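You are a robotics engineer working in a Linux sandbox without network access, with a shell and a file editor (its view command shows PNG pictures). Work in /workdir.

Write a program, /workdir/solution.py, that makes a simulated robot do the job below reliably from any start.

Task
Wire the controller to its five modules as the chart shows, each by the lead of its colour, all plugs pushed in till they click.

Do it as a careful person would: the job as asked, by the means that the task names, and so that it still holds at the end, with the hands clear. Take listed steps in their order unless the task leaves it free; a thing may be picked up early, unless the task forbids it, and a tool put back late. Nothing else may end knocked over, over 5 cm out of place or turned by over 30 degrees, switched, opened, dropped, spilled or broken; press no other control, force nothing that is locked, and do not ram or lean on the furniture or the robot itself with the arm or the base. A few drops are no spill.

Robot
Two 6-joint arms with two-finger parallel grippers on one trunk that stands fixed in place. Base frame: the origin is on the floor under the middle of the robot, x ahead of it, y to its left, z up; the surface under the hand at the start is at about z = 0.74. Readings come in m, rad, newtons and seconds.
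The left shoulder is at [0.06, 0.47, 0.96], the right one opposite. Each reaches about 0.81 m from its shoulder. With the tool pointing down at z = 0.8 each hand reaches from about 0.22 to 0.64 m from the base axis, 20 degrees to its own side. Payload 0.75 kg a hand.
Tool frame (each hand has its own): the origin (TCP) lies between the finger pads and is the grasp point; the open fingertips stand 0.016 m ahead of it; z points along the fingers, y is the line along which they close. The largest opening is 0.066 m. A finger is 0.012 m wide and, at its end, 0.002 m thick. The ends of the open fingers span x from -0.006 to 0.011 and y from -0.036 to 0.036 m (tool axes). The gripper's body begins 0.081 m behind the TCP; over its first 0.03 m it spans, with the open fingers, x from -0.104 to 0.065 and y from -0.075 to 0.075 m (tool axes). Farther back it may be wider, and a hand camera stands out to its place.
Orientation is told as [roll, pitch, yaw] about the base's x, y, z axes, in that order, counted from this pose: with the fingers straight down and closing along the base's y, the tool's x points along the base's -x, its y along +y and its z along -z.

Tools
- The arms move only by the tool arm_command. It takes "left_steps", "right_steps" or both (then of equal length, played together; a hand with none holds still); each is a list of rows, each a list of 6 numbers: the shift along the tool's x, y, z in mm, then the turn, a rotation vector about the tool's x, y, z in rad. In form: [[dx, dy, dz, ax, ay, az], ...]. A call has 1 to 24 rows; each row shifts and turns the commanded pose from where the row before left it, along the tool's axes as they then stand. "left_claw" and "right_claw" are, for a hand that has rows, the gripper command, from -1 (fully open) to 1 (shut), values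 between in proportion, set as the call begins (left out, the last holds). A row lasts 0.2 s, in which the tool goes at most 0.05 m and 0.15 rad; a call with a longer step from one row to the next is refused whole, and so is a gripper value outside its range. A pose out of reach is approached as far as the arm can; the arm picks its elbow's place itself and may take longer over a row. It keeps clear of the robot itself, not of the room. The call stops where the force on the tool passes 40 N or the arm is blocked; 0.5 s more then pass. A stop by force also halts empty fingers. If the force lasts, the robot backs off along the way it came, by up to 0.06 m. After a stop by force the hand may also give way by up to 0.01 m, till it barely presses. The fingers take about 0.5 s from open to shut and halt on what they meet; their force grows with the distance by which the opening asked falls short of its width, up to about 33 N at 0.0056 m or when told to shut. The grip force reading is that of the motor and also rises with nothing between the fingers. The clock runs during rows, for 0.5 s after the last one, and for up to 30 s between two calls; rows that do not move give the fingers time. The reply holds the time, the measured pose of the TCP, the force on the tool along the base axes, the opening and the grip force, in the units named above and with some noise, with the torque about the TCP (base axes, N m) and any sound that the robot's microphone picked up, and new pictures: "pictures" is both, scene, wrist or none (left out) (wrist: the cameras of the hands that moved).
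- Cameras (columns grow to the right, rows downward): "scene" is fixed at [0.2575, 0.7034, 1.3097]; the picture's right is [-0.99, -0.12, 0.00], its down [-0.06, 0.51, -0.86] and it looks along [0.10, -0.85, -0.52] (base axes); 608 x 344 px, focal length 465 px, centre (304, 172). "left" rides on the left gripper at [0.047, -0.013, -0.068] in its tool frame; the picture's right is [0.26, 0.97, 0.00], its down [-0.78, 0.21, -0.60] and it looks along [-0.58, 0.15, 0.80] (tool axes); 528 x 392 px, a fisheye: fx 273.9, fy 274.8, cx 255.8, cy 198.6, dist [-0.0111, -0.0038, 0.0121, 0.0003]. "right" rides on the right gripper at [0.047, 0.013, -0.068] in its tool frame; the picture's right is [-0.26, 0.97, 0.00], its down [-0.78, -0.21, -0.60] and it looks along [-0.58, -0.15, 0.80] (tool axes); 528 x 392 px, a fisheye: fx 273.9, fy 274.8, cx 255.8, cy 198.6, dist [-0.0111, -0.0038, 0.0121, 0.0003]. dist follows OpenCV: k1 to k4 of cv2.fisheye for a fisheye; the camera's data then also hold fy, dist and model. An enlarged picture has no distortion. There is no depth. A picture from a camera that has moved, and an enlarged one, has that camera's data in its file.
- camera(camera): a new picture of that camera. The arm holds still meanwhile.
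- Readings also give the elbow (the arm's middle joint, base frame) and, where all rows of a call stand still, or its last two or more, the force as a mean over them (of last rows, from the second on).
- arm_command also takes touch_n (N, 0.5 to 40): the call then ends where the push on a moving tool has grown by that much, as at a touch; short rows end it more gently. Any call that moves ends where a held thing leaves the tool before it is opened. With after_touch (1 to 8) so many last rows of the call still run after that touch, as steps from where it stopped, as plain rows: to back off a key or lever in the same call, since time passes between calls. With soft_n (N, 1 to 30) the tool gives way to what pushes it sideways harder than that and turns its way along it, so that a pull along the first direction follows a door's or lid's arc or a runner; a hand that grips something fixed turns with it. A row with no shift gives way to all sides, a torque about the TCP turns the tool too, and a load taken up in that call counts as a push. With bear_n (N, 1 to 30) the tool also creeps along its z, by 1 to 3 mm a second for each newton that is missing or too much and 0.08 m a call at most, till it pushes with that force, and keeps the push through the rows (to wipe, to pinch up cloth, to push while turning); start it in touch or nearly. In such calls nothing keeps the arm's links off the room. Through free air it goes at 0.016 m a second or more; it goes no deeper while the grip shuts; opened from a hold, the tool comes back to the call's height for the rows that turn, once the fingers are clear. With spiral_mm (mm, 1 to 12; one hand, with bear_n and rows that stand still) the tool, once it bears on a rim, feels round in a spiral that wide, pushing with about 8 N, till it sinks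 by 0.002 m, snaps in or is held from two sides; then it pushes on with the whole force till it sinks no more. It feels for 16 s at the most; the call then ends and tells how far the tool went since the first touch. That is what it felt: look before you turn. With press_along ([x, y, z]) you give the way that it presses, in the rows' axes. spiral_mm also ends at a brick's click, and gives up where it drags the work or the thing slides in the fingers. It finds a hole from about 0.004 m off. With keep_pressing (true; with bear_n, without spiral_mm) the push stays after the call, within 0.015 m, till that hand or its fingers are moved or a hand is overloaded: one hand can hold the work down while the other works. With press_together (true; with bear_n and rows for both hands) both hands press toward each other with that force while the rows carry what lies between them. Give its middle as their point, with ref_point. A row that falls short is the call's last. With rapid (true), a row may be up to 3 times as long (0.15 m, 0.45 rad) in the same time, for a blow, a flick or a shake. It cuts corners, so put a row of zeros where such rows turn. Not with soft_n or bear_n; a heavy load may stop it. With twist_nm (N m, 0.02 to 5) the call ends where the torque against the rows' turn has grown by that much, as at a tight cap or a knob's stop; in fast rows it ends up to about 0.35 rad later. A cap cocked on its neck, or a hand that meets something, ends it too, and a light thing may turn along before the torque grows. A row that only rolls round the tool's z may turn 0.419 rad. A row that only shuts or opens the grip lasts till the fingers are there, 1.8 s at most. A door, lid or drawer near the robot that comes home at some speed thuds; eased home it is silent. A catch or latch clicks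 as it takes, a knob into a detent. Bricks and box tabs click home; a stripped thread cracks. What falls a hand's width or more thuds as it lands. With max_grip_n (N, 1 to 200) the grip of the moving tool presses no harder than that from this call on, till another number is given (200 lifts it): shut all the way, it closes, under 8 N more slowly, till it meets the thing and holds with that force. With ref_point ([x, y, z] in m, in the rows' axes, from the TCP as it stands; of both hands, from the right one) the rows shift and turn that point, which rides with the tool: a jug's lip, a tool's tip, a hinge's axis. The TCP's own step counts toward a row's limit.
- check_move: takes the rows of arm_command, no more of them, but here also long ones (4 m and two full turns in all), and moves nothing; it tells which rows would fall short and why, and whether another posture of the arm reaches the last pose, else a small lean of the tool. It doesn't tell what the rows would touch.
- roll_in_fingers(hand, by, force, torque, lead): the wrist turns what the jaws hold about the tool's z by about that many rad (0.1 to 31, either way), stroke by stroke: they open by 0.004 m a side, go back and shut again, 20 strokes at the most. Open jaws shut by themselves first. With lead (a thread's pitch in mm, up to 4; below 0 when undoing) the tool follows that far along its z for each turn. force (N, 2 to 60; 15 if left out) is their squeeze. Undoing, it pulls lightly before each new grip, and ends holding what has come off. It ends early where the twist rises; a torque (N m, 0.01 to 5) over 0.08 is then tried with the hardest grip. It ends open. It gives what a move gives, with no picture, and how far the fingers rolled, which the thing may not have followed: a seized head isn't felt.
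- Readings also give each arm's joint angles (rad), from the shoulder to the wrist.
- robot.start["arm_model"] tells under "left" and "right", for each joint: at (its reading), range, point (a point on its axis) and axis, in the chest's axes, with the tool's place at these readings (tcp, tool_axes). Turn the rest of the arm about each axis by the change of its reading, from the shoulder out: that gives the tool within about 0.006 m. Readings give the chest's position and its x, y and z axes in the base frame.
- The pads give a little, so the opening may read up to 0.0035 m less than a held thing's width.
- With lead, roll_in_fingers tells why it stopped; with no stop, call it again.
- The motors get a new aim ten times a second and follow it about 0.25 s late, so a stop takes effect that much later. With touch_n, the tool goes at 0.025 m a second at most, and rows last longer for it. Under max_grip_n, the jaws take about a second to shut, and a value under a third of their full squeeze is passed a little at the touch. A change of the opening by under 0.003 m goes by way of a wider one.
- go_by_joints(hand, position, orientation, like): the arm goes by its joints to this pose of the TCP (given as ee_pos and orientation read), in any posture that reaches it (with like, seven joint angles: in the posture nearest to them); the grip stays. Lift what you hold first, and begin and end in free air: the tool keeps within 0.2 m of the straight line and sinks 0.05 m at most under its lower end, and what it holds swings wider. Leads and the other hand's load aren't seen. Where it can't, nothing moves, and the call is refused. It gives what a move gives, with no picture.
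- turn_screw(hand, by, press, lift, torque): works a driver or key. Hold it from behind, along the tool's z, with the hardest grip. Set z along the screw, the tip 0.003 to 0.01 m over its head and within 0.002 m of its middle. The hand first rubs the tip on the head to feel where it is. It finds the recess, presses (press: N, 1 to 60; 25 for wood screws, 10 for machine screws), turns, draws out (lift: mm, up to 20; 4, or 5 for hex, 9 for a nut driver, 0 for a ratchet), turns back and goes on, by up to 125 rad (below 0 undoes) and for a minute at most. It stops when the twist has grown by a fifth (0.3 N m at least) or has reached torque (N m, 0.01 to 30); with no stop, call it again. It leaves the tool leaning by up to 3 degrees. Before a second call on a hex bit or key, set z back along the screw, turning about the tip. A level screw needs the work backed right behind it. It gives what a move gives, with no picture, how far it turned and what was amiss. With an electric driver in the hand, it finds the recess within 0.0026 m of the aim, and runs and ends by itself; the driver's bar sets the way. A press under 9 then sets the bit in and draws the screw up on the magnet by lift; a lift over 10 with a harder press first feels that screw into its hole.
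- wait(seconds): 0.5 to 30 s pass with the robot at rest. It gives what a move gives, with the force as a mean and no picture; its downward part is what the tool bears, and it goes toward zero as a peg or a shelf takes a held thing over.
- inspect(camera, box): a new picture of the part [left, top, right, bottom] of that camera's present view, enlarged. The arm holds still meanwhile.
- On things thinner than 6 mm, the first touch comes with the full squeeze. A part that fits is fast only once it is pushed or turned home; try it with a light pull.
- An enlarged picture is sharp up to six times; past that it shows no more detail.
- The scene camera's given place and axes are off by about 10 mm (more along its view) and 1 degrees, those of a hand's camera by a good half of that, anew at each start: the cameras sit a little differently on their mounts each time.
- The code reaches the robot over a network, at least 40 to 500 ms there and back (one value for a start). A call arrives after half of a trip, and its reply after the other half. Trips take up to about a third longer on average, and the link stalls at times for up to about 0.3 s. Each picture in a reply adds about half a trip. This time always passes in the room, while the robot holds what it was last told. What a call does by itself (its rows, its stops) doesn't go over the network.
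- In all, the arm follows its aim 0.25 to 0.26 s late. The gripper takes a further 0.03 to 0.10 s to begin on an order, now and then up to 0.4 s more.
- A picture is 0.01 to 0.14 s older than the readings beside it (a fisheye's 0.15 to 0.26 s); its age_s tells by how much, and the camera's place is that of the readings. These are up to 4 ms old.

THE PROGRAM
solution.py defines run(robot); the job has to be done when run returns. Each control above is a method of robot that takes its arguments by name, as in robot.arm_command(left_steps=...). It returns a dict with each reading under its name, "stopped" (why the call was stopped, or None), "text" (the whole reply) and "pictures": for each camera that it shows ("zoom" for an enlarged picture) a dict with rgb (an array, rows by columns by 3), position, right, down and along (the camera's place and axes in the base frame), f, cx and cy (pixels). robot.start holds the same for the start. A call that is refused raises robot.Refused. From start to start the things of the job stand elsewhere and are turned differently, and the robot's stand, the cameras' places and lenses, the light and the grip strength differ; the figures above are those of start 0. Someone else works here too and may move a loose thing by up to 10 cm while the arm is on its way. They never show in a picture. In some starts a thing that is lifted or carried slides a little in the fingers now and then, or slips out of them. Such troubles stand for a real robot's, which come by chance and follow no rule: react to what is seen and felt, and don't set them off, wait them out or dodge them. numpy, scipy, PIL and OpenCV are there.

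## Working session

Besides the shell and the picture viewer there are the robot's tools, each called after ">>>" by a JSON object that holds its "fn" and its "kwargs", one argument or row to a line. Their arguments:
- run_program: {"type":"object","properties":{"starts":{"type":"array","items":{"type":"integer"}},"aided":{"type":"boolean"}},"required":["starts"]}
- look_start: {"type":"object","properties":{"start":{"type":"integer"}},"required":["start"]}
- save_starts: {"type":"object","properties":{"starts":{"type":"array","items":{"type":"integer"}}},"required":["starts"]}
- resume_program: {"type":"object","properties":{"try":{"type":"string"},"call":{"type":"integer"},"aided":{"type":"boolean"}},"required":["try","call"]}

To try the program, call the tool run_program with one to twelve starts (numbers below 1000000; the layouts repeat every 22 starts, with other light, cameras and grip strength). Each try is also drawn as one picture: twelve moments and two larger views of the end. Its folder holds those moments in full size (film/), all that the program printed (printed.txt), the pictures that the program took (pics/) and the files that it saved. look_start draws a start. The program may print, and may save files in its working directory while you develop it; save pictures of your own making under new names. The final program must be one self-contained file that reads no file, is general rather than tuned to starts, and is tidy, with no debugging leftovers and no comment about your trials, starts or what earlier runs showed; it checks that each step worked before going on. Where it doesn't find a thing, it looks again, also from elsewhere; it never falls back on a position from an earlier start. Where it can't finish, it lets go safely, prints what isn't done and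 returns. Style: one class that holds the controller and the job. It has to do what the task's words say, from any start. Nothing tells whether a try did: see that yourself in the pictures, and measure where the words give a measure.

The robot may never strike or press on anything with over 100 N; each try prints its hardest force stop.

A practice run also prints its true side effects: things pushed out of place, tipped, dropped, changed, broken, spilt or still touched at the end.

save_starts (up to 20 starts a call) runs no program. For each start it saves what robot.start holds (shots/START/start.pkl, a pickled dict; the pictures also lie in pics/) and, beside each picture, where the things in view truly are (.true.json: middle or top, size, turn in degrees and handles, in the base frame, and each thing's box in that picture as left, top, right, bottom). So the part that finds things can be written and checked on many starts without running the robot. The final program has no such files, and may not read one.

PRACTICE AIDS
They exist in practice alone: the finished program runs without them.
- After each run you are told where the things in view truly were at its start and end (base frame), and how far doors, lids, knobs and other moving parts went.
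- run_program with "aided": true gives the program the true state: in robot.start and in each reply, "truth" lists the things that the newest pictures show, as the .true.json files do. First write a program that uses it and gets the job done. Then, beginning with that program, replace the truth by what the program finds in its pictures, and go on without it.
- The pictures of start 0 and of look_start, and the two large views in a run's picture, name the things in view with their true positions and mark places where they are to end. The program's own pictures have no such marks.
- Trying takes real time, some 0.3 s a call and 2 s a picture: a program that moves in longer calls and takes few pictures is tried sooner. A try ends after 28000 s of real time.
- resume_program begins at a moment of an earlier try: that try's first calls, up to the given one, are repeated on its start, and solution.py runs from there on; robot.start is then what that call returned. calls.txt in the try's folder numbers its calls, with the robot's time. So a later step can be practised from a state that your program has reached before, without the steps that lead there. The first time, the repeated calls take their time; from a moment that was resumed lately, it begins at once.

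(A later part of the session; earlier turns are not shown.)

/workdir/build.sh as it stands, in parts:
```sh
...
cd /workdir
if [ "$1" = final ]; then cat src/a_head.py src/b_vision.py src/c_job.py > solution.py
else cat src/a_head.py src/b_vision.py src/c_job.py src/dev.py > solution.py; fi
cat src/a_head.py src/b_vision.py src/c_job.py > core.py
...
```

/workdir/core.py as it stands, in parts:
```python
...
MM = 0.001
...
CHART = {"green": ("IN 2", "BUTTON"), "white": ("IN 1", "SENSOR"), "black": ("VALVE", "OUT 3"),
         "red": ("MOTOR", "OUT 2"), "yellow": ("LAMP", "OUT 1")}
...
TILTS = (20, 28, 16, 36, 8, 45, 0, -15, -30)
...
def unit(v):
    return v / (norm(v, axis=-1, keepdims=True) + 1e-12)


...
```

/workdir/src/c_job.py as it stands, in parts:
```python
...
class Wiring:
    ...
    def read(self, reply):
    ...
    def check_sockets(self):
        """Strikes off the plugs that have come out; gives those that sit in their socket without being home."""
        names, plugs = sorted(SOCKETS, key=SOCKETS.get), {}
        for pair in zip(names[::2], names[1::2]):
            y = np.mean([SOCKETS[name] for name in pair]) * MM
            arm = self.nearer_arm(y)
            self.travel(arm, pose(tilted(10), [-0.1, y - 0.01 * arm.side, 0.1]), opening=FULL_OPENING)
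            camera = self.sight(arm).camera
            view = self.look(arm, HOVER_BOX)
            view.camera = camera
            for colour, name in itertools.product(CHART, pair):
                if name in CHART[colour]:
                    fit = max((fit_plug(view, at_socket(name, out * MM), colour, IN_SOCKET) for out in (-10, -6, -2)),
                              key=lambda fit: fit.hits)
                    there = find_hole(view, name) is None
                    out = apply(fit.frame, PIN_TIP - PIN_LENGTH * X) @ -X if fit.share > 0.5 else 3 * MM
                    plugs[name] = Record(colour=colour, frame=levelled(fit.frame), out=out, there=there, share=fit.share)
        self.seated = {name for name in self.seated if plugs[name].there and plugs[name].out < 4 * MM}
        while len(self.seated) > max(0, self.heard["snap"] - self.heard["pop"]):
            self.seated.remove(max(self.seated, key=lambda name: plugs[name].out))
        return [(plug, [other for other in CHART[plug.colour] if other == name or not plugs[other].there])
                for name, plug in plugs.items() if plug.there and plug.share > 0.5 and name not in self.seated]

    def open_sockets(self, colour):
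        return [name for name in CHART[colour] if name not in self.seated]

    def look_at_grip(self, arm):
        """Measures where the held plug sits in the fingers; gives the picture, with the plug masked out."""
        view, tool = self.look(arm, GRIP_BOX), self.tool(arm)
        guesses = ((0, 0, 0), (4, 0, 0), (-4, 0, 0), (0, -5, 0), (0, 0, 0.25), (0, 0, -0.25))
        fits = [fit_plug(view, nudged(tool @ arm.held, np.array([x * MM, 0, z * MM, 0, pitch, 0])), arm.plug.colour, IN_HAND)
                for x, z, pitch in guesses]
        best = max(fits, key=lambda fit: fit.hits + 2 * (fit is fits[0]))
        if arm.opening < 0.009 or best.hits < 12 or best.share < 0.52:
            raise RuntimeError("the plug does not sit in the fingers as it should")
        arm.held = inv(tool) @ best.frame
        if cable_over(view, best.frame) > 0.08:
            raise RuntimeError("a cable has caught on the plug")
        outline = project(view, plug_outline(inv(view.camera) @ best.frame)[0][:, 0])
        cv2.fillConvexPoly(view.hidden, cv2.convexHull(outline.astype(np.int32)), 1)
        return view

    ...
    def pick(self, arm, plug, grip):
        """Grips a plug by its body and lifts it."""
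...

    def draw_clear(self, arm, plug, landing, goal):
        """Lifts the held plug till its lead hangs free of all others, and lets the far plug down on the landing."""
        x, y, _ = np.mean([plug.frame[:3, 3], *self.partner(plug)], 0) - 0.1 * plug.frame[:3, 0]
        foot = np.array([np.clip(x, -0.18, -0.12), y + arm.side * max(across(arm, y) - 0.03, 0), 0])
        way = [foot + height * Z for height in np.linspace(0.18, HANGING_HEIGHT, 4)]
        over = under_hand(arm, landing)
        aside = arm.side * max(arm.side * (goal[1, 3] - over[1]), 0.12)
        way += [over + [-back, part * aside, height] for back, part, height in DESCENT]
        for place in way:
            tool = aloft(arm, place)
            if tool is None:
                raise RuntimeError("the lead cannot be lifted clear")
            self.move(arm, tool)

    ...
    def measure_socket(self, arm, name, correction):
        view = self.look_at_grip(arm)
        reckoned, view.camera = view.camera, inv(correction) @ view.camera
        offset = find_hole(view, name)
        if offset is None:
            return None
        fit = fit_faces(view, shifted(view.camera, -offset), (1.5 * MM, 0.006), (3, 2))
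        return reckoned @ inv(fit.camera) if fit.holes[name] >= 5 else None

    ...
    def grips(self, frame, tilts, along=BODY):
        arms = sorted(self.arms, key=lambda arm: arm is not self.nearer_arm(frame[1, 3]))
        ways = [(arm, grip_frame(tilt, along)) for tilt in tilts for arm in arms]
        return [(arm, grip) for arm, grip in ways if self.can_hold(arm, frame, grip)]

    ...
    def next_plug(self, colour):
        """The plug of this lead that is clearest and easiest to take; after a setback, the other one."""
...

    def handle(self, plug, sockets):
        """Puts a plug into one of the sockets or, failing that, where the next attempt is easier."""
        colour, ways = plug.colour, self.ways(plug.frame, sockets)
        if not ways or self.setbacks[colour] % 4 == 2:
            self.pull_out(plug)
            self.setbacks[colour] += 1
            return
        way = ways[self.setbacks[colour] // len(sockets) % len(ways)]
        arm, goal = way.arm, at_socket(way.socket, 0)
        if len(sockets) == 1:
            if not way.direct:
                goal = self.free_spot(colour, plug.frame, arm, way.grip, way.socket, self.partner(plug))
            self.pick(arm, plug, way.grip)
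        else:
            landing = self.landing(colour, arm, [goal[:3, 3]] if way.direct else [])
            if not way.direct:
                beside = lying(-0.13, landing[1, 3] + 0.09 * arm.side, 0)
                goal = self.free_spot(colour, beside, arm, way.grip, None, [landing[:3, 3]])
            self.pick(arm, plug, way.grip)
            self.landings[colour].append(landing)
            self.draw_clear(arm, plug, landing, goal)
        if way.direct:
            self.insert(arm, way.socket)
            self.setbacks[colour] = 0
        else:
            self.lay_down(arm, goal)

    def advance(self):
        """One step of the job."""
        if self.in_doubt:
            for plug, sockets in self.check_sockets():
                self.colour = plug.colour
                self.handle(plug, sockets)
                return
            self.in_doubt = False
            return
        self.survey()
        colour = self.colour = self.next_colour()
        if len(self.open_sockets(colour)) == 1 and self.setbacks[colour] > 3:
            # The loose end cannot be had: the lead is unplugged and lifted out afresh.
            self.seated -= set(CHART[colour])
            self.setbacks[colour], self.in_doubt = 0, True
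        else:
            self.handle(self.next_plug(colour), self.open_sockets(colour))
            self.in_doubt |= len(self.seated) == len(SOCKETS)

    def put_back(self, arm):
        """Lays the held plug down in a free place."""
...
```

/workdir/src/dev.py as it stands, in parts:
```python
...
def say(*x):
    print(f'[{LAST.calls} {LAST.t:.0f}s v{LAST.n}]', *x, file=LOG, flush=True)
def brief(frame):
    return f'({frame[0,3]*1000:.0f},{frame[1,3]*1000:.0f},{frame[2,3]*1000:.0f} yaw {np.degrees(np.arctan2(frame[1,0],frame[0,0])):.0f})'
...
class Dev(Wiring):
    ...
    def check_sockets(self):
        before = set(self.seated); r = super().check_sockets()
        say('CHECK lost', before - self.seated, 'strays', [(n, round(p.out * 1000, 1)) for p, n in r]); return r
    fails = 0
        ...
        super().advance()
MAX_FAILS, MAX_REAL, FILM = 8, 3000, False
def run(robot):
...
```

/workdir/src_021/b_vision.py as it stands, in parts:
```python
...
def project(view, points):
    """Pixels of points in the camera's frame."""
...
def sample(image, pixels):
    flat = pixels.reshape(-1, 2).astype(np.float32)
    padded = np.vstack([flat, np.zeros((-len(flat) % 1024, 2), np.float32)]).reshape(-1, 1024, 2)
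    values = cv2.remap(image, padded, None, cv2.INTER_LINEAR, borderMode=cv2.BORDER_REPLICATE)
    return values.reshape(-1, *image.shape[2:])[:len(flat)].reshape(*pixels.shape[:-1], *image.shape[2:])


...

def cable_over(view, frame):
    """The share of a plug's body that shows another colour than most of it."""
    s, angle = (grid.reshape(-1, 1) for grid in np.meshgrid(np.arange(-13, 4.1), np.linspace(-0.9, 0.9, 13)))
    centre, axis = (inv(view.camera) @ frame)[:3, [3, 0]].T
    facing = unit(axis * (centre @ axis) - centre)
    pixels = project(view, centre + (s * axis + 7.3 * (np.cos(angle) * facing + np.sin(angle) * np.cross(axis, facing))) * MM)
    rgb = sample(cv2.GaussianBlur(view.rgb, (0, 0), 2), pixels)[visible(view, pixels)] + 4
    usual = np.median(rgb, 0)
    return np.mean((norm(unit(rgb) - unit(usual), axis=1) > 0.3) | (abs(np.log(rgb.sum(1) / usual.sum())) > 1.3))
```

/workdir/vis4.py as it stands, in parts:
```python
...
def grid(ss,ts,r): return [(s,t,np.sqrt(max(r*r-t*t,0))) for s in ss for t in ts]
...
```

View /workdir/tmp/m.png

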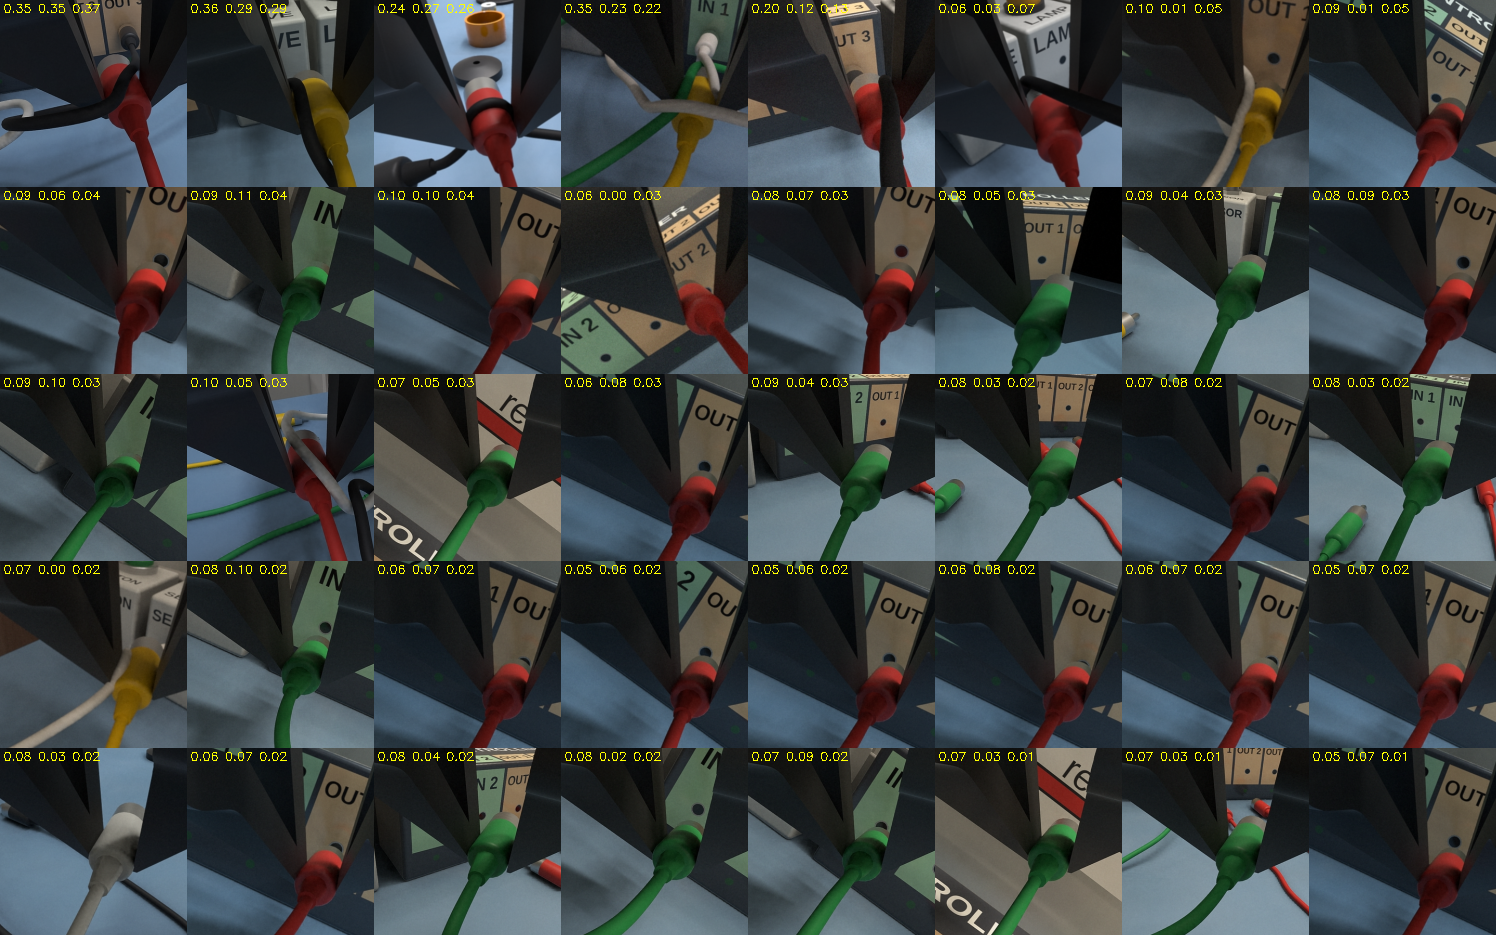

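```bash
cd /workdir; python3 - <<'E'
b=open('src/b_vision.py').read()
old=b[b.index("def cable_over"):]
new='''def cable_over(view, frame):
    """The share of a plug's body that shows another colour than most of it."""
    s, angle = (grid.reshape(-1, 1) for grid in np.meshgrid(np.arange(-13, 4.1), np.linspace(-0.8, 0.8, 13)))
    centre, axis = (inv(view.camera) @ frame)[:3, [3, 0]].T
    facing = unit(axis * (centre @ axis) - centre)
    ring = np.cos(angle) * facing + np.sin(angle) * np.cross(axis, facing)
    pixels = project(view, centre + (s * axis + 7.3 * ring) * MM)
    pixels = pixels[sample(cv2.dilate(view.hidden, np.ones((13, 13))), pixels) == 0]
    if len(pixels) < 20:
        return 0.0
    rgb = sample(cv2.GaussianBlur(view.rgb, (0, 0), 2), pixels) + 4
    usual = np.median(rgb, 0)
    return np.mean((norm(unit(rgb) - unit(usual), axis=1) > 0.3) | (abs(np.log(rgb.sum(1) / usual.sum())) > 1.3))
'''
open('src/b_vision.py','w').write(b.replace(old,new))
c=open('src/c_job.py').read()
c=c.replace("best.frame) > 0.08:","best.frame) > 0.055:")
c=c.replace("""        view = self.look_at_grip(arm)
        reckoned,""","""        view = self.look_at_grip(arm)
        if not 0.05 < arm.held[2, 0] < 0.68:
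            raise RuntimeError("the plug has swivelled in the fingers")
        reckoned,""")
c=c.replace("""        return [(plug, [other for other in CHART[plug.colour] if other == name or not plugs[other].there])
                for name, plug in plugs.items() if plug.there and plug.share > 0.5 and name not in self.seated]
""","""        return [plug for name, plug in plugs.items() if plug.there and plug.share > 0.5 and name not in self.seated]
""")
c=c.replace('''    def draw_clear(self''','''    def unplug(self, plug):
        """Draws a plug out of its socket and lays it down, to be gripped afresh."""
        ways = self.grips(plug.frame, TILTS[:4], 0) or self.grips(plug.frame, TILTS)
        if not ways:
            raise RuntimeError("the plug is out of reach")
        arm, grip = ways[self.setbacks[plug.colour] % len(ways)]
        self.pick(arm, plug, grip)
        self.put_back(arm)

    def draw_clear(self''')
c=c.replace('''    def handle(self, plug, sockets):
        """Puts a plug into one of the sockets or, failing that, where the next attempt is easier."""
        colour, ways = plug.colour, self.ways(plug.frame, sockets)
''','''    def handle(self, plug):
        """Puts a plug into a socket of its lead or, failing that, where the next attempt is easier."""
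        colour, sockets = plug.colour, self.open_sockets(plug.colour)
        ways = self.ways(plug.frame, sockets)
''')
c=c.replace('''            for plug, sockets in self.check_sockets():
                self.colour = plug.colour
                self.handle(plug, sockets)
                return
            self.in_doubt = False
            return
''','''            strays = self.check_sockets()
            self.in_doubt = bool(strays)
            if strays:
                self.colour = strays[0].colour
                self.unplug(strays[0])
            return
''')
c=c.replace("self.handle(self.next_plug(colour), self.open_sockets(colour))","self.handle(self.next_plug(colour))")
open('src/c_job.py','w').write(c)
d=open('src/dev.py').read()
d=d.replace("""    def handle(self, plug, sockets):
        say('HANDLE', plug.colour, brief(plug.frame), len(sockets), 's', self.setbacks[plug.colour])
        super().handle(plug, sockets)""","""    def handle(self, plug):
        say('HANDLE', plug.colour, brief(plug.frame), len(self.open_sockets(plug.colour)), 's', self.setbacks[plug.colour])
        super().handle(plug)
    def unplug(self, plug):
        say('HANDLE unplug', plug.colour, brief(plug.frame)); super().unplug(plug)""")
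d=d.replace("[(n, round(p.out * 1000, 1)) for p, n in r]","[(p.colour, round(p.out * 1000, 1)) for p in r]").replace("MAX_FAILS, MAX_REAL, FILM = 8, 3000","MAX_FAILS, MAX_REAL, FILM = 14, 4000")
open('src/dev.py','w').write(d)
E
sh build.sh; cat lg.sh; nproc
```

```text
#!/bin/sh
# compact log: lg.sh run
cut -c1-200 runs/$1/log.txt | grep -v -E "sight|line |held |learn|aloft|approach|move off|SURVEY|^ |^Key|^$" | sed -E 's/^\[[0-9]+ [0-9]+s (v[0-9]+)\]/\1/' | awk '/ push /{s=substr($0, index($0,"push")+4); s=substr(s,1,index(s,"]")); gsub(/ +/," ",s); if (P) printf "%s", s; else printf "."; next} /HANDLE|CHECK|END/{printf "\n%s", $0; next} {$1=""; printf "%s", substr($0,1,70)}' P=$2; echo
2
```

>>> {"fn": "run_program", "kwargs": {
  "starts": [66,69,70,72,76,79,81,82,83,85,87]
}}

```text
start 66: the program ran to its end; ended at 1528 s after 849 calls; force stops 0; side effects: none; picture: runs/024_start66/film.png
truly, at the start (base frame, m): green lead middle [0.272, 0.11, 0.743]; green plug middle [0.382, 0.143, 0.747], turned -87.0 degrees; green plug middle [0.385, 0.089, 0.747], turned -87.0 degrees; white lead middle [0.28, -0.12, 0.745]; white plug middle [0.392, -0.094, 0.747], turned -86.0 degrees; white plug middle [0.391, -0.147, 0.747], turned -91.0 degrees; black lead middle [0.352, -0.089, 0.744]; black plug middle [0.465, -0.058, 0.747], turned -87.0 degrees; black plug middle [0.463, -0.114, 0.747], turned -88.0 degrees; yellow lead middle [0.37, 0.191, 0.743]; yellow plug middle [0.478, 0.167, 0.747], turned -109.0 degrees; yellow plug middle [0.461, 0.115, 0.747], turned -109.0 degrees; red lead middle [0.333, -0.039, 0.744]; red plug middle [0.411, 0.046, 0.747], turned -58.0 degrees; red plug middle [0.441, 0.0, 0.747], turned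 -57.0 degrees; top cover middle [0.433, -0.355, 0.747], turned -90.0 degrees
truly, at the end (base frame, m): green lead middle [0.407, 0.163, 0.766]; green plug middle [0.507, 0.08, 0.781], turned 92.0 degrees; green plug middle [0.508, 0.255, 0.781], turned -90.0 degrees; white lead middle [0.419, 0.154, 0.779]; white plug middle [0.508, 0.12, 0.781], turned 91.0 degrees; white plug middle [0.508, 0.19, 0.782], turned -90.0 degrees; black lead middle [0.43, -0.038, 0.769]; black plug middle [0.507, -0.04, 0.781], turned 91.0 degrees; black plug middle [0.508, -0.108, 0.782], turned -91.0 degrees; yellow lead middle [0.428, -0.067, 0.775]; yellow plug middle [0.507, -0.17, 0.782], turned -91.0 degrees; yellow plug middle [0.508, 0.04, 0.782], turned 89.0 degrees; red lead middle [0.415, -0.119, 0.764]; red plug middle [0.507, -0.001, 0.782], turned -87.0 degrees; red plug middle [0.507, -0.232, 0.782], turned -92.0 degrees; divider disc middle [0.348, -0.38, 0.747], turned -90.0 degrees
All ten plugs have clicked in.
seated 10 {'snap': 14, 'pop': 4} setbacks 2 1901s

start 69: the program ran to its end; ended at 862 s after 509 calls; force stops 0; side effects: none; picture: runs/024_start69/film.png
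truly, at the start (base frame, m): green lead middle [0.334, 0.046, 0.743]; green plug middle [0.44, 0.09, 0.747], turned -81.0 degrees; green plug middle [0.448, 0.036, 0.747], turned -81.0 degrees; white lead middle [0.325, -0.121, 0.744]; white plug middle [0.441, -0.105, 0.747], turned -95.0 degrees; white plug middle [0.431, -0.155, 0.747], turned -97.0 degrees; black lead middle [0.327, -0.197, 0.746]; black plug middle [0.435, -0.235, 0.747], turned -124.0 degrees; black plug middle [0.406, -0.279, 0.747], turned -125.0 degrees; yellow lead middle [0.275, 0.164, 0.743]; yellow plug middle [0.387, 0.189, 0.747], turned -91.0 degrees; yellow plug middle [0.386, 0.135, 0.747], turned -91.0 degrees; red lead middle [0.276, -0.042, 0.743]; red plug middle [0.383, -0.001, 0.747], turned -83.0 degrees; red plug middle [0.39, -0.055, 0.747], turned -83.0 degrees; divider disc middle [0.348, -0.43, 0.747], turned -90.0 degrees
truly, at the end (base frame, m): green lead middle [0.407, 0.111, 0.772]; green plug middle [0.507, 0.03, 0.78], turned 94.0 degrees; green plug middle [0.508, 0.205, 0.781], turned -90.0 degrees; white lead middle [0.401, 0.104, 0.769]; white plug middle [0.508, 0.07, 0.782], turned 90.0 degrees; white plug middle [0.508, 0.14, 0.782], turned 90.0 degrees; black lead middle [0.401, -0.137, 0.758]; black plug middle [0.508, -0.09, 0.781], turned -90.0 degrees; black plug middle [0.508, -0.158, 0.782], turned -90.0 degrees; yellow lead middle [0.41, -0.115, 0.764]; yellow plug middle [0.508, -0.01, 0.782], turned -90.0 degrees; yellow plug middle [0.508, -0.22, 0.782], turned -90.0 degrees; red lead middle [0.416, -0.166, 0.764]; red plug middle [0.508, -0.282, 0.782], turned -90.0 degrees; red plug middle [0.507, -0.05, 0.781], turned 91.0 degrees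; divider disc middle [0.348, -0.43, 0.747], turned -90.0 degrees
All ten plugs have clicked in.
seated 10 {'snap': 10, 'pop': 0} setbacks 0 1051s

start 70: the program ran to its end; ended at 1770 s after 885 calls; force stops 0; side effects: none; picture: runs/024_start70/film.png
truly, at the start (base frame, m): green lead middle [0.307, 0.135, 0.744]; green plug middle [0.422, 0.151, 0.747], turned -97.0 degrees; green plug middle [0.415, 0.097, 0.747], turned -95.0 degrees; white lead middle [0.282, -0.124, 0.743]; white plug middle [0.39, -0.09, 0.747], turned -84.0 degrees; white plug middle [0.395, -0.142, 0.747], turned -91.0 degrees; black lead middle [0.308, -0.192, 0.744]; black plug middle [0.422, -0.196, 0.747], turned -104.0 degrees; black plug middle [0.407, -0.25, 0.747], turned -107.0 degrees; yellow lead middle [0.352, 0.277, 0.743]; yellow plug middle [0.466, 0.293, 0.747], turned -96.0 degrees; yellow plug middle [0.46, 0.239, 0.747], turned -96.0 degrees; red lead middle [0.318, 0.067, 0.744]; red plug middle [0.424, 0.04, 0.747], turned -118.0 degrees; red plug middle [0.407, -0.014, 0.747], turned -122.0 degrees; top cover middle [0.433, -0.355, 0.747], turned -90.0 degrees
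truly, at the end (base frame, m): green lead middle [0.406, 0.169, 0.759]; green plug middle [0.508, 0.255, 0.782], turned -90.0 degrees; green plug middle [0.507, 0.08, 0.781], turned -90.0 degrees; white lead middle [0.402, 0.165, 0.769]; white plug middle [0.507, 0.12, 0.781], turned 91.0 degrees; white plug middle [0.507, 0.19, 0.783], turned 91.0 degrees; black lead middle [0.402, -0.083, 0.759]; black plug middle [0.508, -0.04, 0.782], turned -90.0 degrees; black plug middle [0.508, -0.108, 0.782], turned -90.0 degrees; yellow lead middle [0.412, -0.053, 0.763]; yellow plug middle [0.507, 0.04, 0.782], turned -89.0 degrees; yellow plug middle [0.508, -0.17, 0.782], turned -90.0 degrees; red lead middle [0.415, -0.116, 0.762]; red plug middle [0.507, 0.0, 0.781], turned -90.0 degrees; red plug middle [0.508, -0.232, 0.782], turned -90.0 degrees; divider disc middle [0.348, -0.38, 0.747], turned -90.0 degrees
All ten plugs have clicked in.
seated 10 {'snap': 11, 'pop': 1} setbacks 5 1935s

start 72: the program ran to its end; ended at 960 s after 563 calls; force stops 0; side effects: none; picture: runs/024_start72/film.png
truly, at the start (base frame, m): green lead middle [0.267, 0.116, 0.744]; green plug middle [0.371, 0.176, 0.748], turned -73.0 degrees; green plug middle [0.381, 0.094, 0.748], turned -83.0 degrees; white lead middle [0.258, -0.046, 0.743]; white plug middle [0.36, 0.006, 0.747], turned -77.0 degrees; white plug middle [0.373, -0.046, 0.747], turned -77.0 degrees; black lead middle [0.375, -0.068, 0.743]; black plug middle [0.484, -0.024, 0.747], turned -111.0 degrees; black plug middle [0.465, -0.074, 0.747], turned -111.0 degrees; yellow lead middle [0.376, 0.156, 0.744]; yellow plug middle [0.463, 0.231, 0.747], turned -64.0 degrees; yellow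 plug middle [0.489, 0.181, 0.747], turned -64.0 degrees; red lead middle [0.366, 0.112, 0.744]; red plug middle [0.481, 0.135, 0.748], turned -91.0 degrees; red plug middle [0.475, 0.082, 0.747], turned -88.0 degrees; top cover middle [0.433, -0.305, 0.747], turned -90.0 degrees
truly, at the end (base frame, m): green lead middle [0.409, 0.21, 0.77]; green plug middle [0.507, 0.13, 0.781], turned 91.0 degrees; green plug middle [0.508, 0.305, 0.782], turned -90.0 degrees; white lead middle [0.396, 0.205, 0.772]; white plug middle [0.505, 0.17, 0.782], turned 90.0 degrees; white plug middle [0.504, 0.24, 0.781], turned -89.0 degrees; black lead middle [0.43, -0.067, 0.757]; black plug middle [0.508, 0.01, 0.782], turned -89.0 degrees; black plug middle [0.505, -0.057, 0.781], turned -91.0 degrees; yellow lead middle [0.411, -0.013, 0.759]; yellow plug middle [0.507, 0.09, 0.781], turned -90.0 degrees; yellow plug middle [0.507, -0.12, 0.781], turned -89.0 degrees; red lead middle [0.415, -0.065, 0.759]; red plug middle [0.508, 0.05, 0.782], turned -90.0 degrees; red plug middle [0.507, -0.182, 0.782], turned -90.0 degrees; lamp core middle [0.343, -0.405, 0.752], turned -90.0 degrees
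All ten plugs have clicked in.
seated 10 {'snap': 10, 'pop': 0} setbacks 2 1180s

start 76: the program ran to its end; ended at 857 s after 512 calls; force stops 0; side effects: none; picture: runs/024_start76/film.png
truly, at the start (base frame, m): green lead middle [0.349, 0.069, 0.743]; green plug middle [0.455, 0.113, 0.747], turned -81.0 degrees; green plug middle [0.463, 0.059, 0.747], turned -81.0 degrees; white lead middle [0.294, -0.133, 0.745]; white plug middle [0.406, -0.106, 0.748], turned -81.0 degrees; white plug middle [0.404, -0.158, 0.747], turned -96.0 degrees; black lead middle [0.357, -0.19, 0.743]; black plug middle [0.475, -0.196, 0.747], turned -114.0 degrees; black plug middle [0.453, -0.245, 0.747], turned -114.0 degrees; yellow lead middle [0.263, 0.22, 0.743]; yellow plug middle [0.377, 0.203, 0.747], turned -113.0 degrees; yellow plug middle [0.356, 0.153, 0.747], turned -113.0 degrees; red lead middle [0.368, -0.097, 0.743]; red plug middle [0.473, -0.053, 0.747], turned -81.0 degrees; red plug middle [0.483, -0.107, 0.747], turned -81.0 degrees; divider disc middle [0.348, -0.43, 0.747], turned -90.0 degrees
truly, at the end (base frame, m): green lead middle [0.407, 0.111, 0.763]; green plug middle [0.507, 0.03, 0.781], turned 93.0 degrees; green plug middle [0.507, 0.205, 0.782], turned -90.0 degrees; white lead middle [0.406, 0.096, 0.782]; white plug middle [0.508, 0.14, 0.782], turned 90.0 degrees; white plug middle [0.507, 0.07, 0.783], turned -98.0 degrees; black lead middle [0.4, -0.137, 0.757]; black plug middle [0.505, -0.089, 0.781], turned -91.0 degrees; yellow lead middle [0.426, -0.117, 0.773]; yellow plug middle [0.507, -0.01, 0.781], turned -90.0 degrees; red lead middle [0.414, -0.166, 0.761]; red plug middle [0.507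, -0.05, 0.781], turned -91.0 degrees; red plug middle [0.508, -0.282, 0.781], turned -90.0 degrees; divider disc middle [0.348, -0.43, 0.747], turned -90.0 degrees; lamp core middle [0.343, -0.505, 0.752], turned -90.0 degrees; top cover middle [0.433, -0.405, 0.747], turned -90.0 degrees
All ten plugs have clicked in.
seated 10 {'snap': 10, 'pop': 0} setbacks 0 1097s

start 79: the program ran to its end; ended at 844 s after 536 calls; force stops 0; side effects: none; picture: runs/024_start79/film.png
truly, at the start (base frame, m): green lead middle [0.307, 0.147, 0.744]; green plug middle [0.42, 0.143, 0.747], turned -109.0 degrees; green plug middle [0.409, 0.086, 0.747], turned -104.0 degrees; white lead middle [0.308, -0.143, 0.746]; white plug middle [0.41, -0.104, 0.747], turned 115.0 degrees; white plug middle [0.417, -0.153, 0.748], turned 79.0 degrees; black lead middle [0.342, -0.191, 0.743]; black plug middle [0.455, -0.17, 0.747], turned -93.0 degrees; black plug middle [0.452, -0.224, 0.747], turned -93.0 degrees; yellow lead middle [0.316, 0.213, 0.743]; yellow plug middle [0.404, 0.285, 0.747], turned -63.0 degrees; yellow plug middle [0.429, 0.237, 0.747], turned -64.0 degrees; red lead middle [0.352, -0.029, 0.743]; red plug middle [0.453, 0.026, 0.747], turned -74.0 degrees; red plug middle [0.466, -0.026, 0.747], turned -79.0 degrees; top cover middle [0.433, -0.355, 0.747], turned -90.0 degrees
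truly, at the end (base frame, m): green lead middle [0.406, 0.17, 0.759]; green plug middle [0.508, 0.255, 0.782], turned -89.0 degrees; green plug middle [0.508, 0.08, 0.781], turned -90.0 degrees; white lead middle [0.4, 0.159, 0.766]; white plug middle [0.508, 0.12, 0.781], turned -93.0 degrees; white plug middle [0.507, 0.19, 0.781], turned 89.0 degrees; black lead middle [0.404, -0.086, 0.756]; black plug middle [0.507, -0.04, 0.781], turned -90.0 degrees; black plug middle [0.507, -0.108, 0.781], turned -89.0 degrees; yellow lead middle [0.411, -0.064, 0.762]; yellow plug middle [0.508, 0.04, 0.782], turned -90.0 degrees; yellow plug middle [0.507, -0.17, 0.783], turned -91.0 degrees; red lead middle [0.414, -0.117, 0.763]; red plug middle [0.507, 0.0, 0.781], turned -91.0 degrees; red plug middle [0.508, -0.232, 0.782], turned -90.0 degrees; divider disc middle [0.348, -0.38, 0.747], turned -90.0 degrees
All ten plugs have clicked in.
seated 10 {'snap': 10, 'pop': 0} setbacks 2 1073s

start 81: the program ran to its end; ended at 713 s after 455 calls; force stops 0; side effects: none; picture: runs/024_start81/film.png
truly, at the start (base frame, m): green lead middle [0.273, 0.178, 0.743]; green plug middle [0.384, 0.204, 0.747], turned -90.0 degrees; green plug middle [0.384, 0.15, 0.747], turned -90.0 degrees; white lead middle [0.373, -0.016, 0.743]; white plug middle [0.486, -0.038, 0.747], turned -114.0 degrees; white plug middle [0.463, -0.087, 0.747], turned -114.0 degrees; black lead middle [0.354, -0.152, 0.743]; black plug middle [0.469, -0.155, 0.747], turned -105.0 degrees; black plug middle [0.455, -0.208, 0.747], turned -105.0 degrees; yellow lead middle [0.274, 0.273, 0.743]; yellow plug middle [0.38, 0.319, 0.747], turned -80.0 degrees; yellow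 plug middle [0.389, 0.265, 0.747], turned -80.0 degrees; red lead middle [0.31, 0.037, 0.744]; red plug middle [0.41, 0.094, 0.747], turned -72.0 degrees; red plug middle [0.425, 0.044, 0.748], turned -79.0 degrees; top cover middle [0.433, -0.305, 0.747], turned -90.0 degrees
truly, at the end (base frame, m): green lead middle [0.408, 0.214, 0.763]; green plug middle [0.508, 0.13, 0.781], turned 92.0 degrees; green plug middle [0.508, 0.305, 0.782], turned -90.0 degrees; white lead middle [0.399, 0.216, 0.763]; white plug middle [0.508, 0.24, 0.782], turned -90.0 degrees; white plug middle [0.506, 0.17, 0.781], turned -90.0 degrees; black lead middle [0.409, -0.039, 0.763]; black plug middle [0.507, -0.057, 0.781], turned -90.0 degrees; black plug middle [0.508, 0.01, 0.781], turned 85.0 degrees; yellow lead middle [0.411, -0.012, 0.767]; yellow plug middle [0.507, 0.09, 0.781], turned -91.0 degrees; yellow plug middle [0.508, -0.12, 0.782], turned -90.0 degrees; red lead middle [0.416, -0.065, 0.762]; red plug middle [0.508, -0.182, 0.782], turned 89.0 degrees; red plug middle [0.507, 0.05, 0.781], turned -90.0 degrees; lamp core middle [0.343, -0.405, 0.752], turned -90.0 degrees
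All ten plugs have clicked in.
seated 10 {'snap': 10, 'pop': 0} setbacks 1 913s

start 82: the program ran to its end; ended at 804 s after 454 calls; force stops 0; side effects: none; picture: runs/024_start82/film.png
truly, at the start (base frame, m): green lead middle [0.365, 0.175, 0.743]; green plug middle [0.467, 0.23, 0.747], turned -74.0 degrees; green plug middle [0.478, 0.177, 0.747], turned -75.0 degrees; white lead middle [0.356, 0.02, 0.743]; white plug middle [0.473, 0.024, 0.747], turned -109.0 degrees; white plug middle [0.455, -0.027, 0.747], turned -109.0 degrees; black lead middle [0.293, -0.127, 0.743]; black plug middle [0.387, -0.06, 0.747], turned -68.0 degrees; black plug middle [0.407, -0.111, 0.747], turned -68.0 degrees; yellow lead middle [0.268, 0.315, 0.743]; yellow plug middle [0.371, 0.367, 0.747], turned -77.0 degrees; yellow plug middle [0.383, 0.314, 0.747], turned -77.0 degrees; red lead middle [0.3, 0.132, 0.744]; red plug middle [0.412, 0.108, 0.748], turned -112.0 degrees; red plug middle [0.39, 0.06, 0.747], turned -116.0 degrees; top cover middle [0.433, -0.255, 0.747], turned -90.0 degrees
truly, at the end (base frame, m): green lead middle [0.408, 0.262, 0.766]; green plug middle [0.506, 0.18, 0.782], turned 92.0 degrees; green plug middle [0.507, 0.355, 0.782], turned -90.0 degrees; white lead middle [0.401, 0.249, 0.775]; white plug middle [0.508, 0.22, 0.782], turned 91.0 degrees; white plug middle [0.507, 0.29, 0.781], turned -89.0 degrees; black lead middle [0.405, 0.015, 0.766]; black plug middle [0.508, 0.06, 0.782], turned -90.0 degrees; black plug middle [0.507, -0.008, 0.781], turned -89.0 degrees; yellow lead middle [0.412, 0.031, 0.775]; yellow plug middle [0.508, -0.07, 0.782], turned 90.0 degrees; yellow plug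 middle [0.508, 0.14, 0.782], turned -90.0 degrees; red lead middle [0.416, -0.016, 0.767]; red plug middle [0.507, -0.131, 0.781], turned 88.0 degrees; red plug middle [0.508, 0.1, 0.782], turned -89.0 degrees; lamp core middle [0.343, -0.355, 0.752], turned -90.0 degrees
All ten plugs have clicked in.
seated 10 {'snap': 10, 'pop': 0} setbacks 1 1002s

start 83: the program ran to its end; ended at 1324 s after 780 calls; force stops 0; side effects: none; picture: runs/024_start83/film.png
truly, at the start (base frame, m): green lead middle [0.289, 0.084, 0.744]; green plug middle [0.401, 0.104, 0.748], turned -88.0 degrees; green plug middle [0.4, 0.052, 0.747], turned -93.0 degrees; white lead middle [0.308, -0.14, 0.743]; white plug middle [0.418, -0.107, 0.747], turned -87.0 degrees; white plug middle [0.42, -0.162, 0.747], turned -87.0 degrees; black lead middle [0.332, -0.306, 0.743]; black plug middle [0.439, -0.263, 0.747], turned -82.0 degrees; black plug middle [0.446, -0.317, 0.747], turned -82.0 degrees; yellow lead middle [0.336, 0.143, 0.743]; yellow plug middle [0.416, 0.226, 0.747], turned -59.0 degrees; yellow plug middle [0.445, 0.179, 0.747], turned -59.0 degrees; red lead middle [0.304, -0.016, 0.743]; red plug middle [0.416, 0.011, 0.747], turned -90.0 degrees; red plug middle [0.416, -0.043, 0.747], turned -90.0 degrees; top cover middle [0.433, -0.405, 0.747], turned -90.0 degrees
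truly, at the end (base frame, m): green lead middle [0.407, 0.12, 0.759]; green plug middle [0.508, 0.205, 0.782], turned -90.0 degrees; green plug middle [0.508, 0.03, 0.781], turned -90.0 degrees; white lead middle [0.407, 0.102, 0.77]; white plug middle [0.508, 0.14, 0.781], turned -83.0 degrees; white plug middle [0.507, 0.07, 0.781], turned -62.0 degrees; black lead middle [0.401, -0.137, 0.758]; black plug middle [0.507, -0.09, 0.781], turned -92.0 degrees; black plug middle [0.508, -0.158, 0.782], turned -90.0 degrees; yellow lead middle [0.41, -0.114, 0.762]; yellow plug middle [0.508, -0.01, 0.782], turned -90.0 degrees; yellow plug middle [0.507, -0.22, 0.781], turned -89.0 degrees; red lead middle [0.418, -0.164, 0.762]; red plug middle [0.507, -0.282, 0.781], turned -91.0 degrees; red plug middle [0.507, -0.05, 0.781], turned 89.0 degrees; divider disc middle [0.348, -0.43, 0.747], turned -90.0 degrees
All ten plugs have clicked in.
seated 10 {'snap': 11, 'pop': 1} setbacks 7 1594s

start 85: the program ran to its end; ended at 2141 s after 1124 calls; force stops 1, the hardest at 40 N; side effects: none; picture: runs/024_start85/film.png
truly, at the start (base frame, m): green lead middle [0.297, 0.035, 0.743]; green plug middle [0.396, 0.092, 0.747], turned -74.0 degrees; green plug middle [0.412, 0.04, 0.747], turned -74.0 degrees; white lead middle [0.31, -0.136, 0.743]; white plug middle [0.422, -0.106, 0.747], turned -87.0 degrees; white plug middle [0.421, -0.143, 0.747], turned -79.0 degrees; black lead middle [0.379, -0.219, 0.743]; black plug middle [0.486, -0.26, 0.747], turned -125.0 degrees; black plug middle [0.456, -0.305, 0.747], turned -124.0 degrees; yellow lead middle [0.382, 0.136, 0.743]; yellow plug middle [0.488, 0.128, 0.747],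 turned -96.0 degrees; yellow plug middle [0.483, 0.074, 0.747], turned -96.0 degrees; red lead middle [0.306, -0.037, 0.743]; red plug middle [0.416, -0.004, 0.747], turned -87.0 degrees; red plug middle [0.419, -0.058, 0.747], turned -87.0 degrees; divider disc middle [0.348, -0.43, 0.747], turned -90.0 degrees
truly, at the end (base frame, m): green lead middle [0.405, 0.116, 0.769]; green plug middle [0.507, 0.031, 0.782], turned 87.0 degrees; green plug middle [0.506, 0.204, 0.783], turned -87.0 degrees; white lead middle [0.41, 0.111, 0.772]; white plug middle [0.507, 0.07, 0.782], turned 90.0 degrees; white plug middle [0.507, 0.14, 0.781], turned 93.0 degrees; black lead middle [0.408, -0.125, 0.77]; black plug middle [0.508, -0.09, 0.781], turned 92.0 degrees; black plug middle [0.508, -0.158, 0.781], turned -90.0 degrees; yellow lead middle [0.447, -0.087, 0.763]; yellow plug middle [0.508, -0.01, 0.782], turned -99.0 degrees; yellow plug middle [0.506, -0.219, 0.783], turned -91.0 degrees; red lead middle [0.418, -0.16, 0.761]; red plug middle [0.507, -0.281, 0.782], turned -93.0 degrees; red plug middle [0.507, -0.051, 0.782], turned 92.0 degrees; divider disc middle [0.348, -0.43, 0.747], turned -90.0 degrees
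All ten plugs have clicked in.
seated 10 {'snap': 16, 'pop': 6} setbacks 8 2410s

start 87: the program ran to its end; ended at 779 s after 428 calls; force stops 0; side effects: none; picture: runs/024_start87/film.png
truly, at the start (base frame, m): green lead middle [0.293, 0.235, 0.745]; green plug middle [0.403, 0.203, 0.747], turned -115.0 degrees; green plug middle [0.377, 0.157, 0.747], turned -119.0 degrees; white lead middle [0.304, -0.004, 0.743]; white plug middle [0.419, -0.01, 0.747], turned -107.0 degrees; white plug middle [0.403, -0.062, 0.747], turned -107.0 degrees; black lead middle [0.359, -0.142, 0.743]; black plug middle [0.472, -0.164, 0.747], turned -115.0 degrees; black plug middle [0.449, -0.214, 0.747], turned -115.0 degrees; yellow lead middle [0.284, 0.285, 0.744]; yellow plug middle [0.39, 0.333, 0.747], turned -81.0 degrees; yellow plug middle [0.398, 0.281, 0.747], turned -80.0 degrees; red lead middle [0.277, 0.082, 0.743]; red plug middle [0.389, 0.106, 0.747], turned -92.0 degrees; red plug middle [0.388, 0.052, 0.747], turned -92.0 degrees; top cover middle [0.433, -0.305, 0.747], turned -90.0 degrees
truly, at the end (base frame, m): green lead middle [0.408, 0.217, 0.761]; green plug middle [0.508, 0.13, 0.781], turned 92.0 degrees; green plug middle [0.507, 0.305, 0.782], turned -89.0 degrees; white lead middle [0.398, 0.207, 0.764]; white plug middle [0.507, 0.24, 0.781], turned -90.0 degrees; white plug middle [0.508, 0.17, 0.782], turned -90.0 degrees; black lead middle [0.403, -0.044, 0.756]; black plug middle [0.507, 0.01, 0.781], turned -90.0 degrees; black plug middle [0.507, -0.058, 0.781], turned -89.0 degrees; yellow lead middle [0.411, -0.012, 0.76]; yellow plug middle [0.507, 0.09, 0.781], turned -91.0 degrees;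 yellow plug middle [0.508, -0.12, 0.781], turned -90.0 degrees; red lead middle [0.414, -0.066, 0.763]; red plug middle [0.508, 0.05, 0.782], turned -90.0 degrees; red plug middle [0.508, -0.182, 0.782], turned -90.0 degrees; lamp core middle [0.343, -0.405, 0.752], turned -90.0 degrees
All ten plugs have clicked in.
seated 10 {'snap': 10, 'pop': 0} setbacks 0 911s
```

```bash
cd /workdir; cp -r src src_024; ./lg.sh 024_start72 1 | cut -c1-420; ./lg.sh 024_start76 1 | grep -E "black" | cut -c1-420; ls runs/024_start72/film | head -30
```

```text
v10 HANDLE white (-149,-137,7 yaw 13) 2 s 0 pick left 20 closed 0.0133 LIFT (-130,-50,8 yaw 0) INSERT SENSOR 0 [ 1.9 0. -0.4] [ 4.7 -0.7 -0.1] [ 6.2 -0.5 -0.4] HEARD snap [ 9.9 -0.6 0.3] [ 9.9 -0.6 0.1]
v20 HANDLE white (-133,-39,7 yaw -39) 1 s 0 pick left 20 closed 0.0137 INSERT IN1 0 [ 1.4 -0.3 -1.2] [ 1.5 -0.7 -1.3] [ 2.3 -0.9 -0.3] [ 6.1 -0.6 0.5] HEARD snap [ 9.9 -0.6 0.7] [ 9.7 -0.5 0.7]
v30 HANDLE black (-58,-164,7 yaw -21) 2 s 0 pick right 20 closed 0.0137 LIFT (-130,-80,8 yaw 0) INSERT VALVE 12 [ 1.8 0.3 -0.2] [ 2.4 1. -0. ] [ 2.8 2.1 -0.5] [ 5.8 1.6 -0.2] HEARD snap [10. 1.3 0.2] [10. 0.9 0.3]
v40 HANDLE black (-129,-121,8 yaw -13) 1 s 0 pick right 20 closed 0.0133 INSERT OUT3 24 [ 1. 1. -0.9] [ 1. 2.2 -0.8] [ 0.9 2.4 -0.7] [3.1 0.1 1.2] HEARD snap [10.1 -0.3 2.6] [ 9.7 -0.8 2.7]
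v51 HANDLE red (-41,44,7 yaw -1) 2 s 0 pick left 20 closed 0.0137 LIFT (-130,-120,8 yaw 0) INSERT OUT2 -12 [ 1.5 -2.1 -0.1] [ 1.6 -2.2 -0.1] [ 2.3 -1.3 0.2] [ 6. -0.3 0.2] HEARD snap [10.3 -0.7 0.7] [10. -0.6 0.6]
v61 HANDLE red (-66,-152,7 yaw -52) 1 s 0 pick right 20 closed 0.0043 SETBACK the fingers did not close on the plug alone
v67 HANDLE red (-60,-142,8 yaw -39) 1 s 1 pick right 28 closed 0.0133 INSERT MOTOR 0 [4. 0.7 0.3] [7.1 0.9 0.2] HEARD snap [10.6 1.2 0.1] [10.6 0.8 0.1]
v78 HANDLE yellow (-60,142,7 yaw 23) 2 s 0 pick left 20 closed 0.0133 LIFT (-160,-70,8 yaw 0) HEARD thud
v85 HANDLE yellow (-31,68,8 yaw 7) 2 s 1 PULL closed 0.0
v90 HANDLE green (-130,33,7 yaw 24) 2 s 0 pick left 20 closed 0.0133 LIFT (-160,30,8 yaw 0) INSERT BUTTON 0 [ 3.4 -0.4 0.6] [ 6.6 -0.6 -0.2] [ 9.3 -0.8 0.1] HEARD snap [11.3 -0.5 -0.1] [11. -0.5 -0. ]
v100 HANDLE green (-204,14,7 yaw -82) 1 s 0 pick left 20 closed 0.0133 INSERT IN2 0 [ 2.5 -1.1 0.2] [ 4.6 -1. -0.3] [ 5.9 -0.9 -0.3] [ 6.6 -1.1 -1.6] HEARD snap [10.8 -1. 0.1] [10.9 -1. 0.4]
v110 HANDLE yellow (-56,-1,7 yaw -50) 2 s 2 PULL closed 0.0065
v115 HANDLE yellow (-33,87,7 yaw 9) 2 s 3 PULL closed 0.0061
v120 HANDLE yellow (-88,34,7 yaw -38) 2 s 4 pick left 20 closed 0.0137 LIFT (-200,-120,8 yaw 0) INSERT OUT1 0 [ 1.6 -0.9 -0.1] [ 2.1 -1.2 -0.2] [ 2.5 -1.2 -0.1] [ 5.9 -0.9 0.2] HEARD snap [ 9.8 -0.8 0.5] [ 9.6 -0.8 0.3]
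v130 HANDLE yellow (-214,-118,7 yaw -64) 1 s 0 pick right 20 closed 0.0133 INSERT LAMP 0 [ 3. 1.2 -0.4] [ 5.1 1.1 -0.3] [ 7. 1.2 -0.4] HEARD snap [10.6 0.7 -0.1] [10.6 0.3 0.1]
v146 CHECK lost set() strays []
v146 END ['BUTTON', 'IN 1', 'IN 2', 'LAMP', 'MOTOR', 'OUT 1', 'OUT 2', 'OUT 3', 'SENSOR', 'VALVE'] {'snap': 10, 'pop': 0} 1180s real, 75s cpu
v65 HANDLE black (-70,-235,7 yaw -23) 2 s 0 pick right 20 closed 0.0133 LIFT (-130,0,8 yaw 0) INSERT VALVE 0 [ 0.9 2.1 -1.5] [ 1.1 2.3 -1.6] [ 1.2 2.3 -1.6] [4.7 1.2 0.7] HEARD snap [10.3 1.5 0.8] [10.1 1.1 1.1]
v75 HANDLE black (-141,-19,8 yaw 29) 1 s 0 pick right 20 closed 0.0133 INSERT OUT3 0 [2.1 0.7 0.7] [4.6 1.1 0.5] [5.6 1.1 0.3] HEARD snap [9.6 1.2 0.5] [9.5 0.8 0.6]
00_0s.png
01_38s.png
02_77s.png
03_113s.png
04_161s.png
05_223s.png
06_315s.png
07_435s.png
08_602s.png
09_705s.png
10_825s.png
11_960s.png
```

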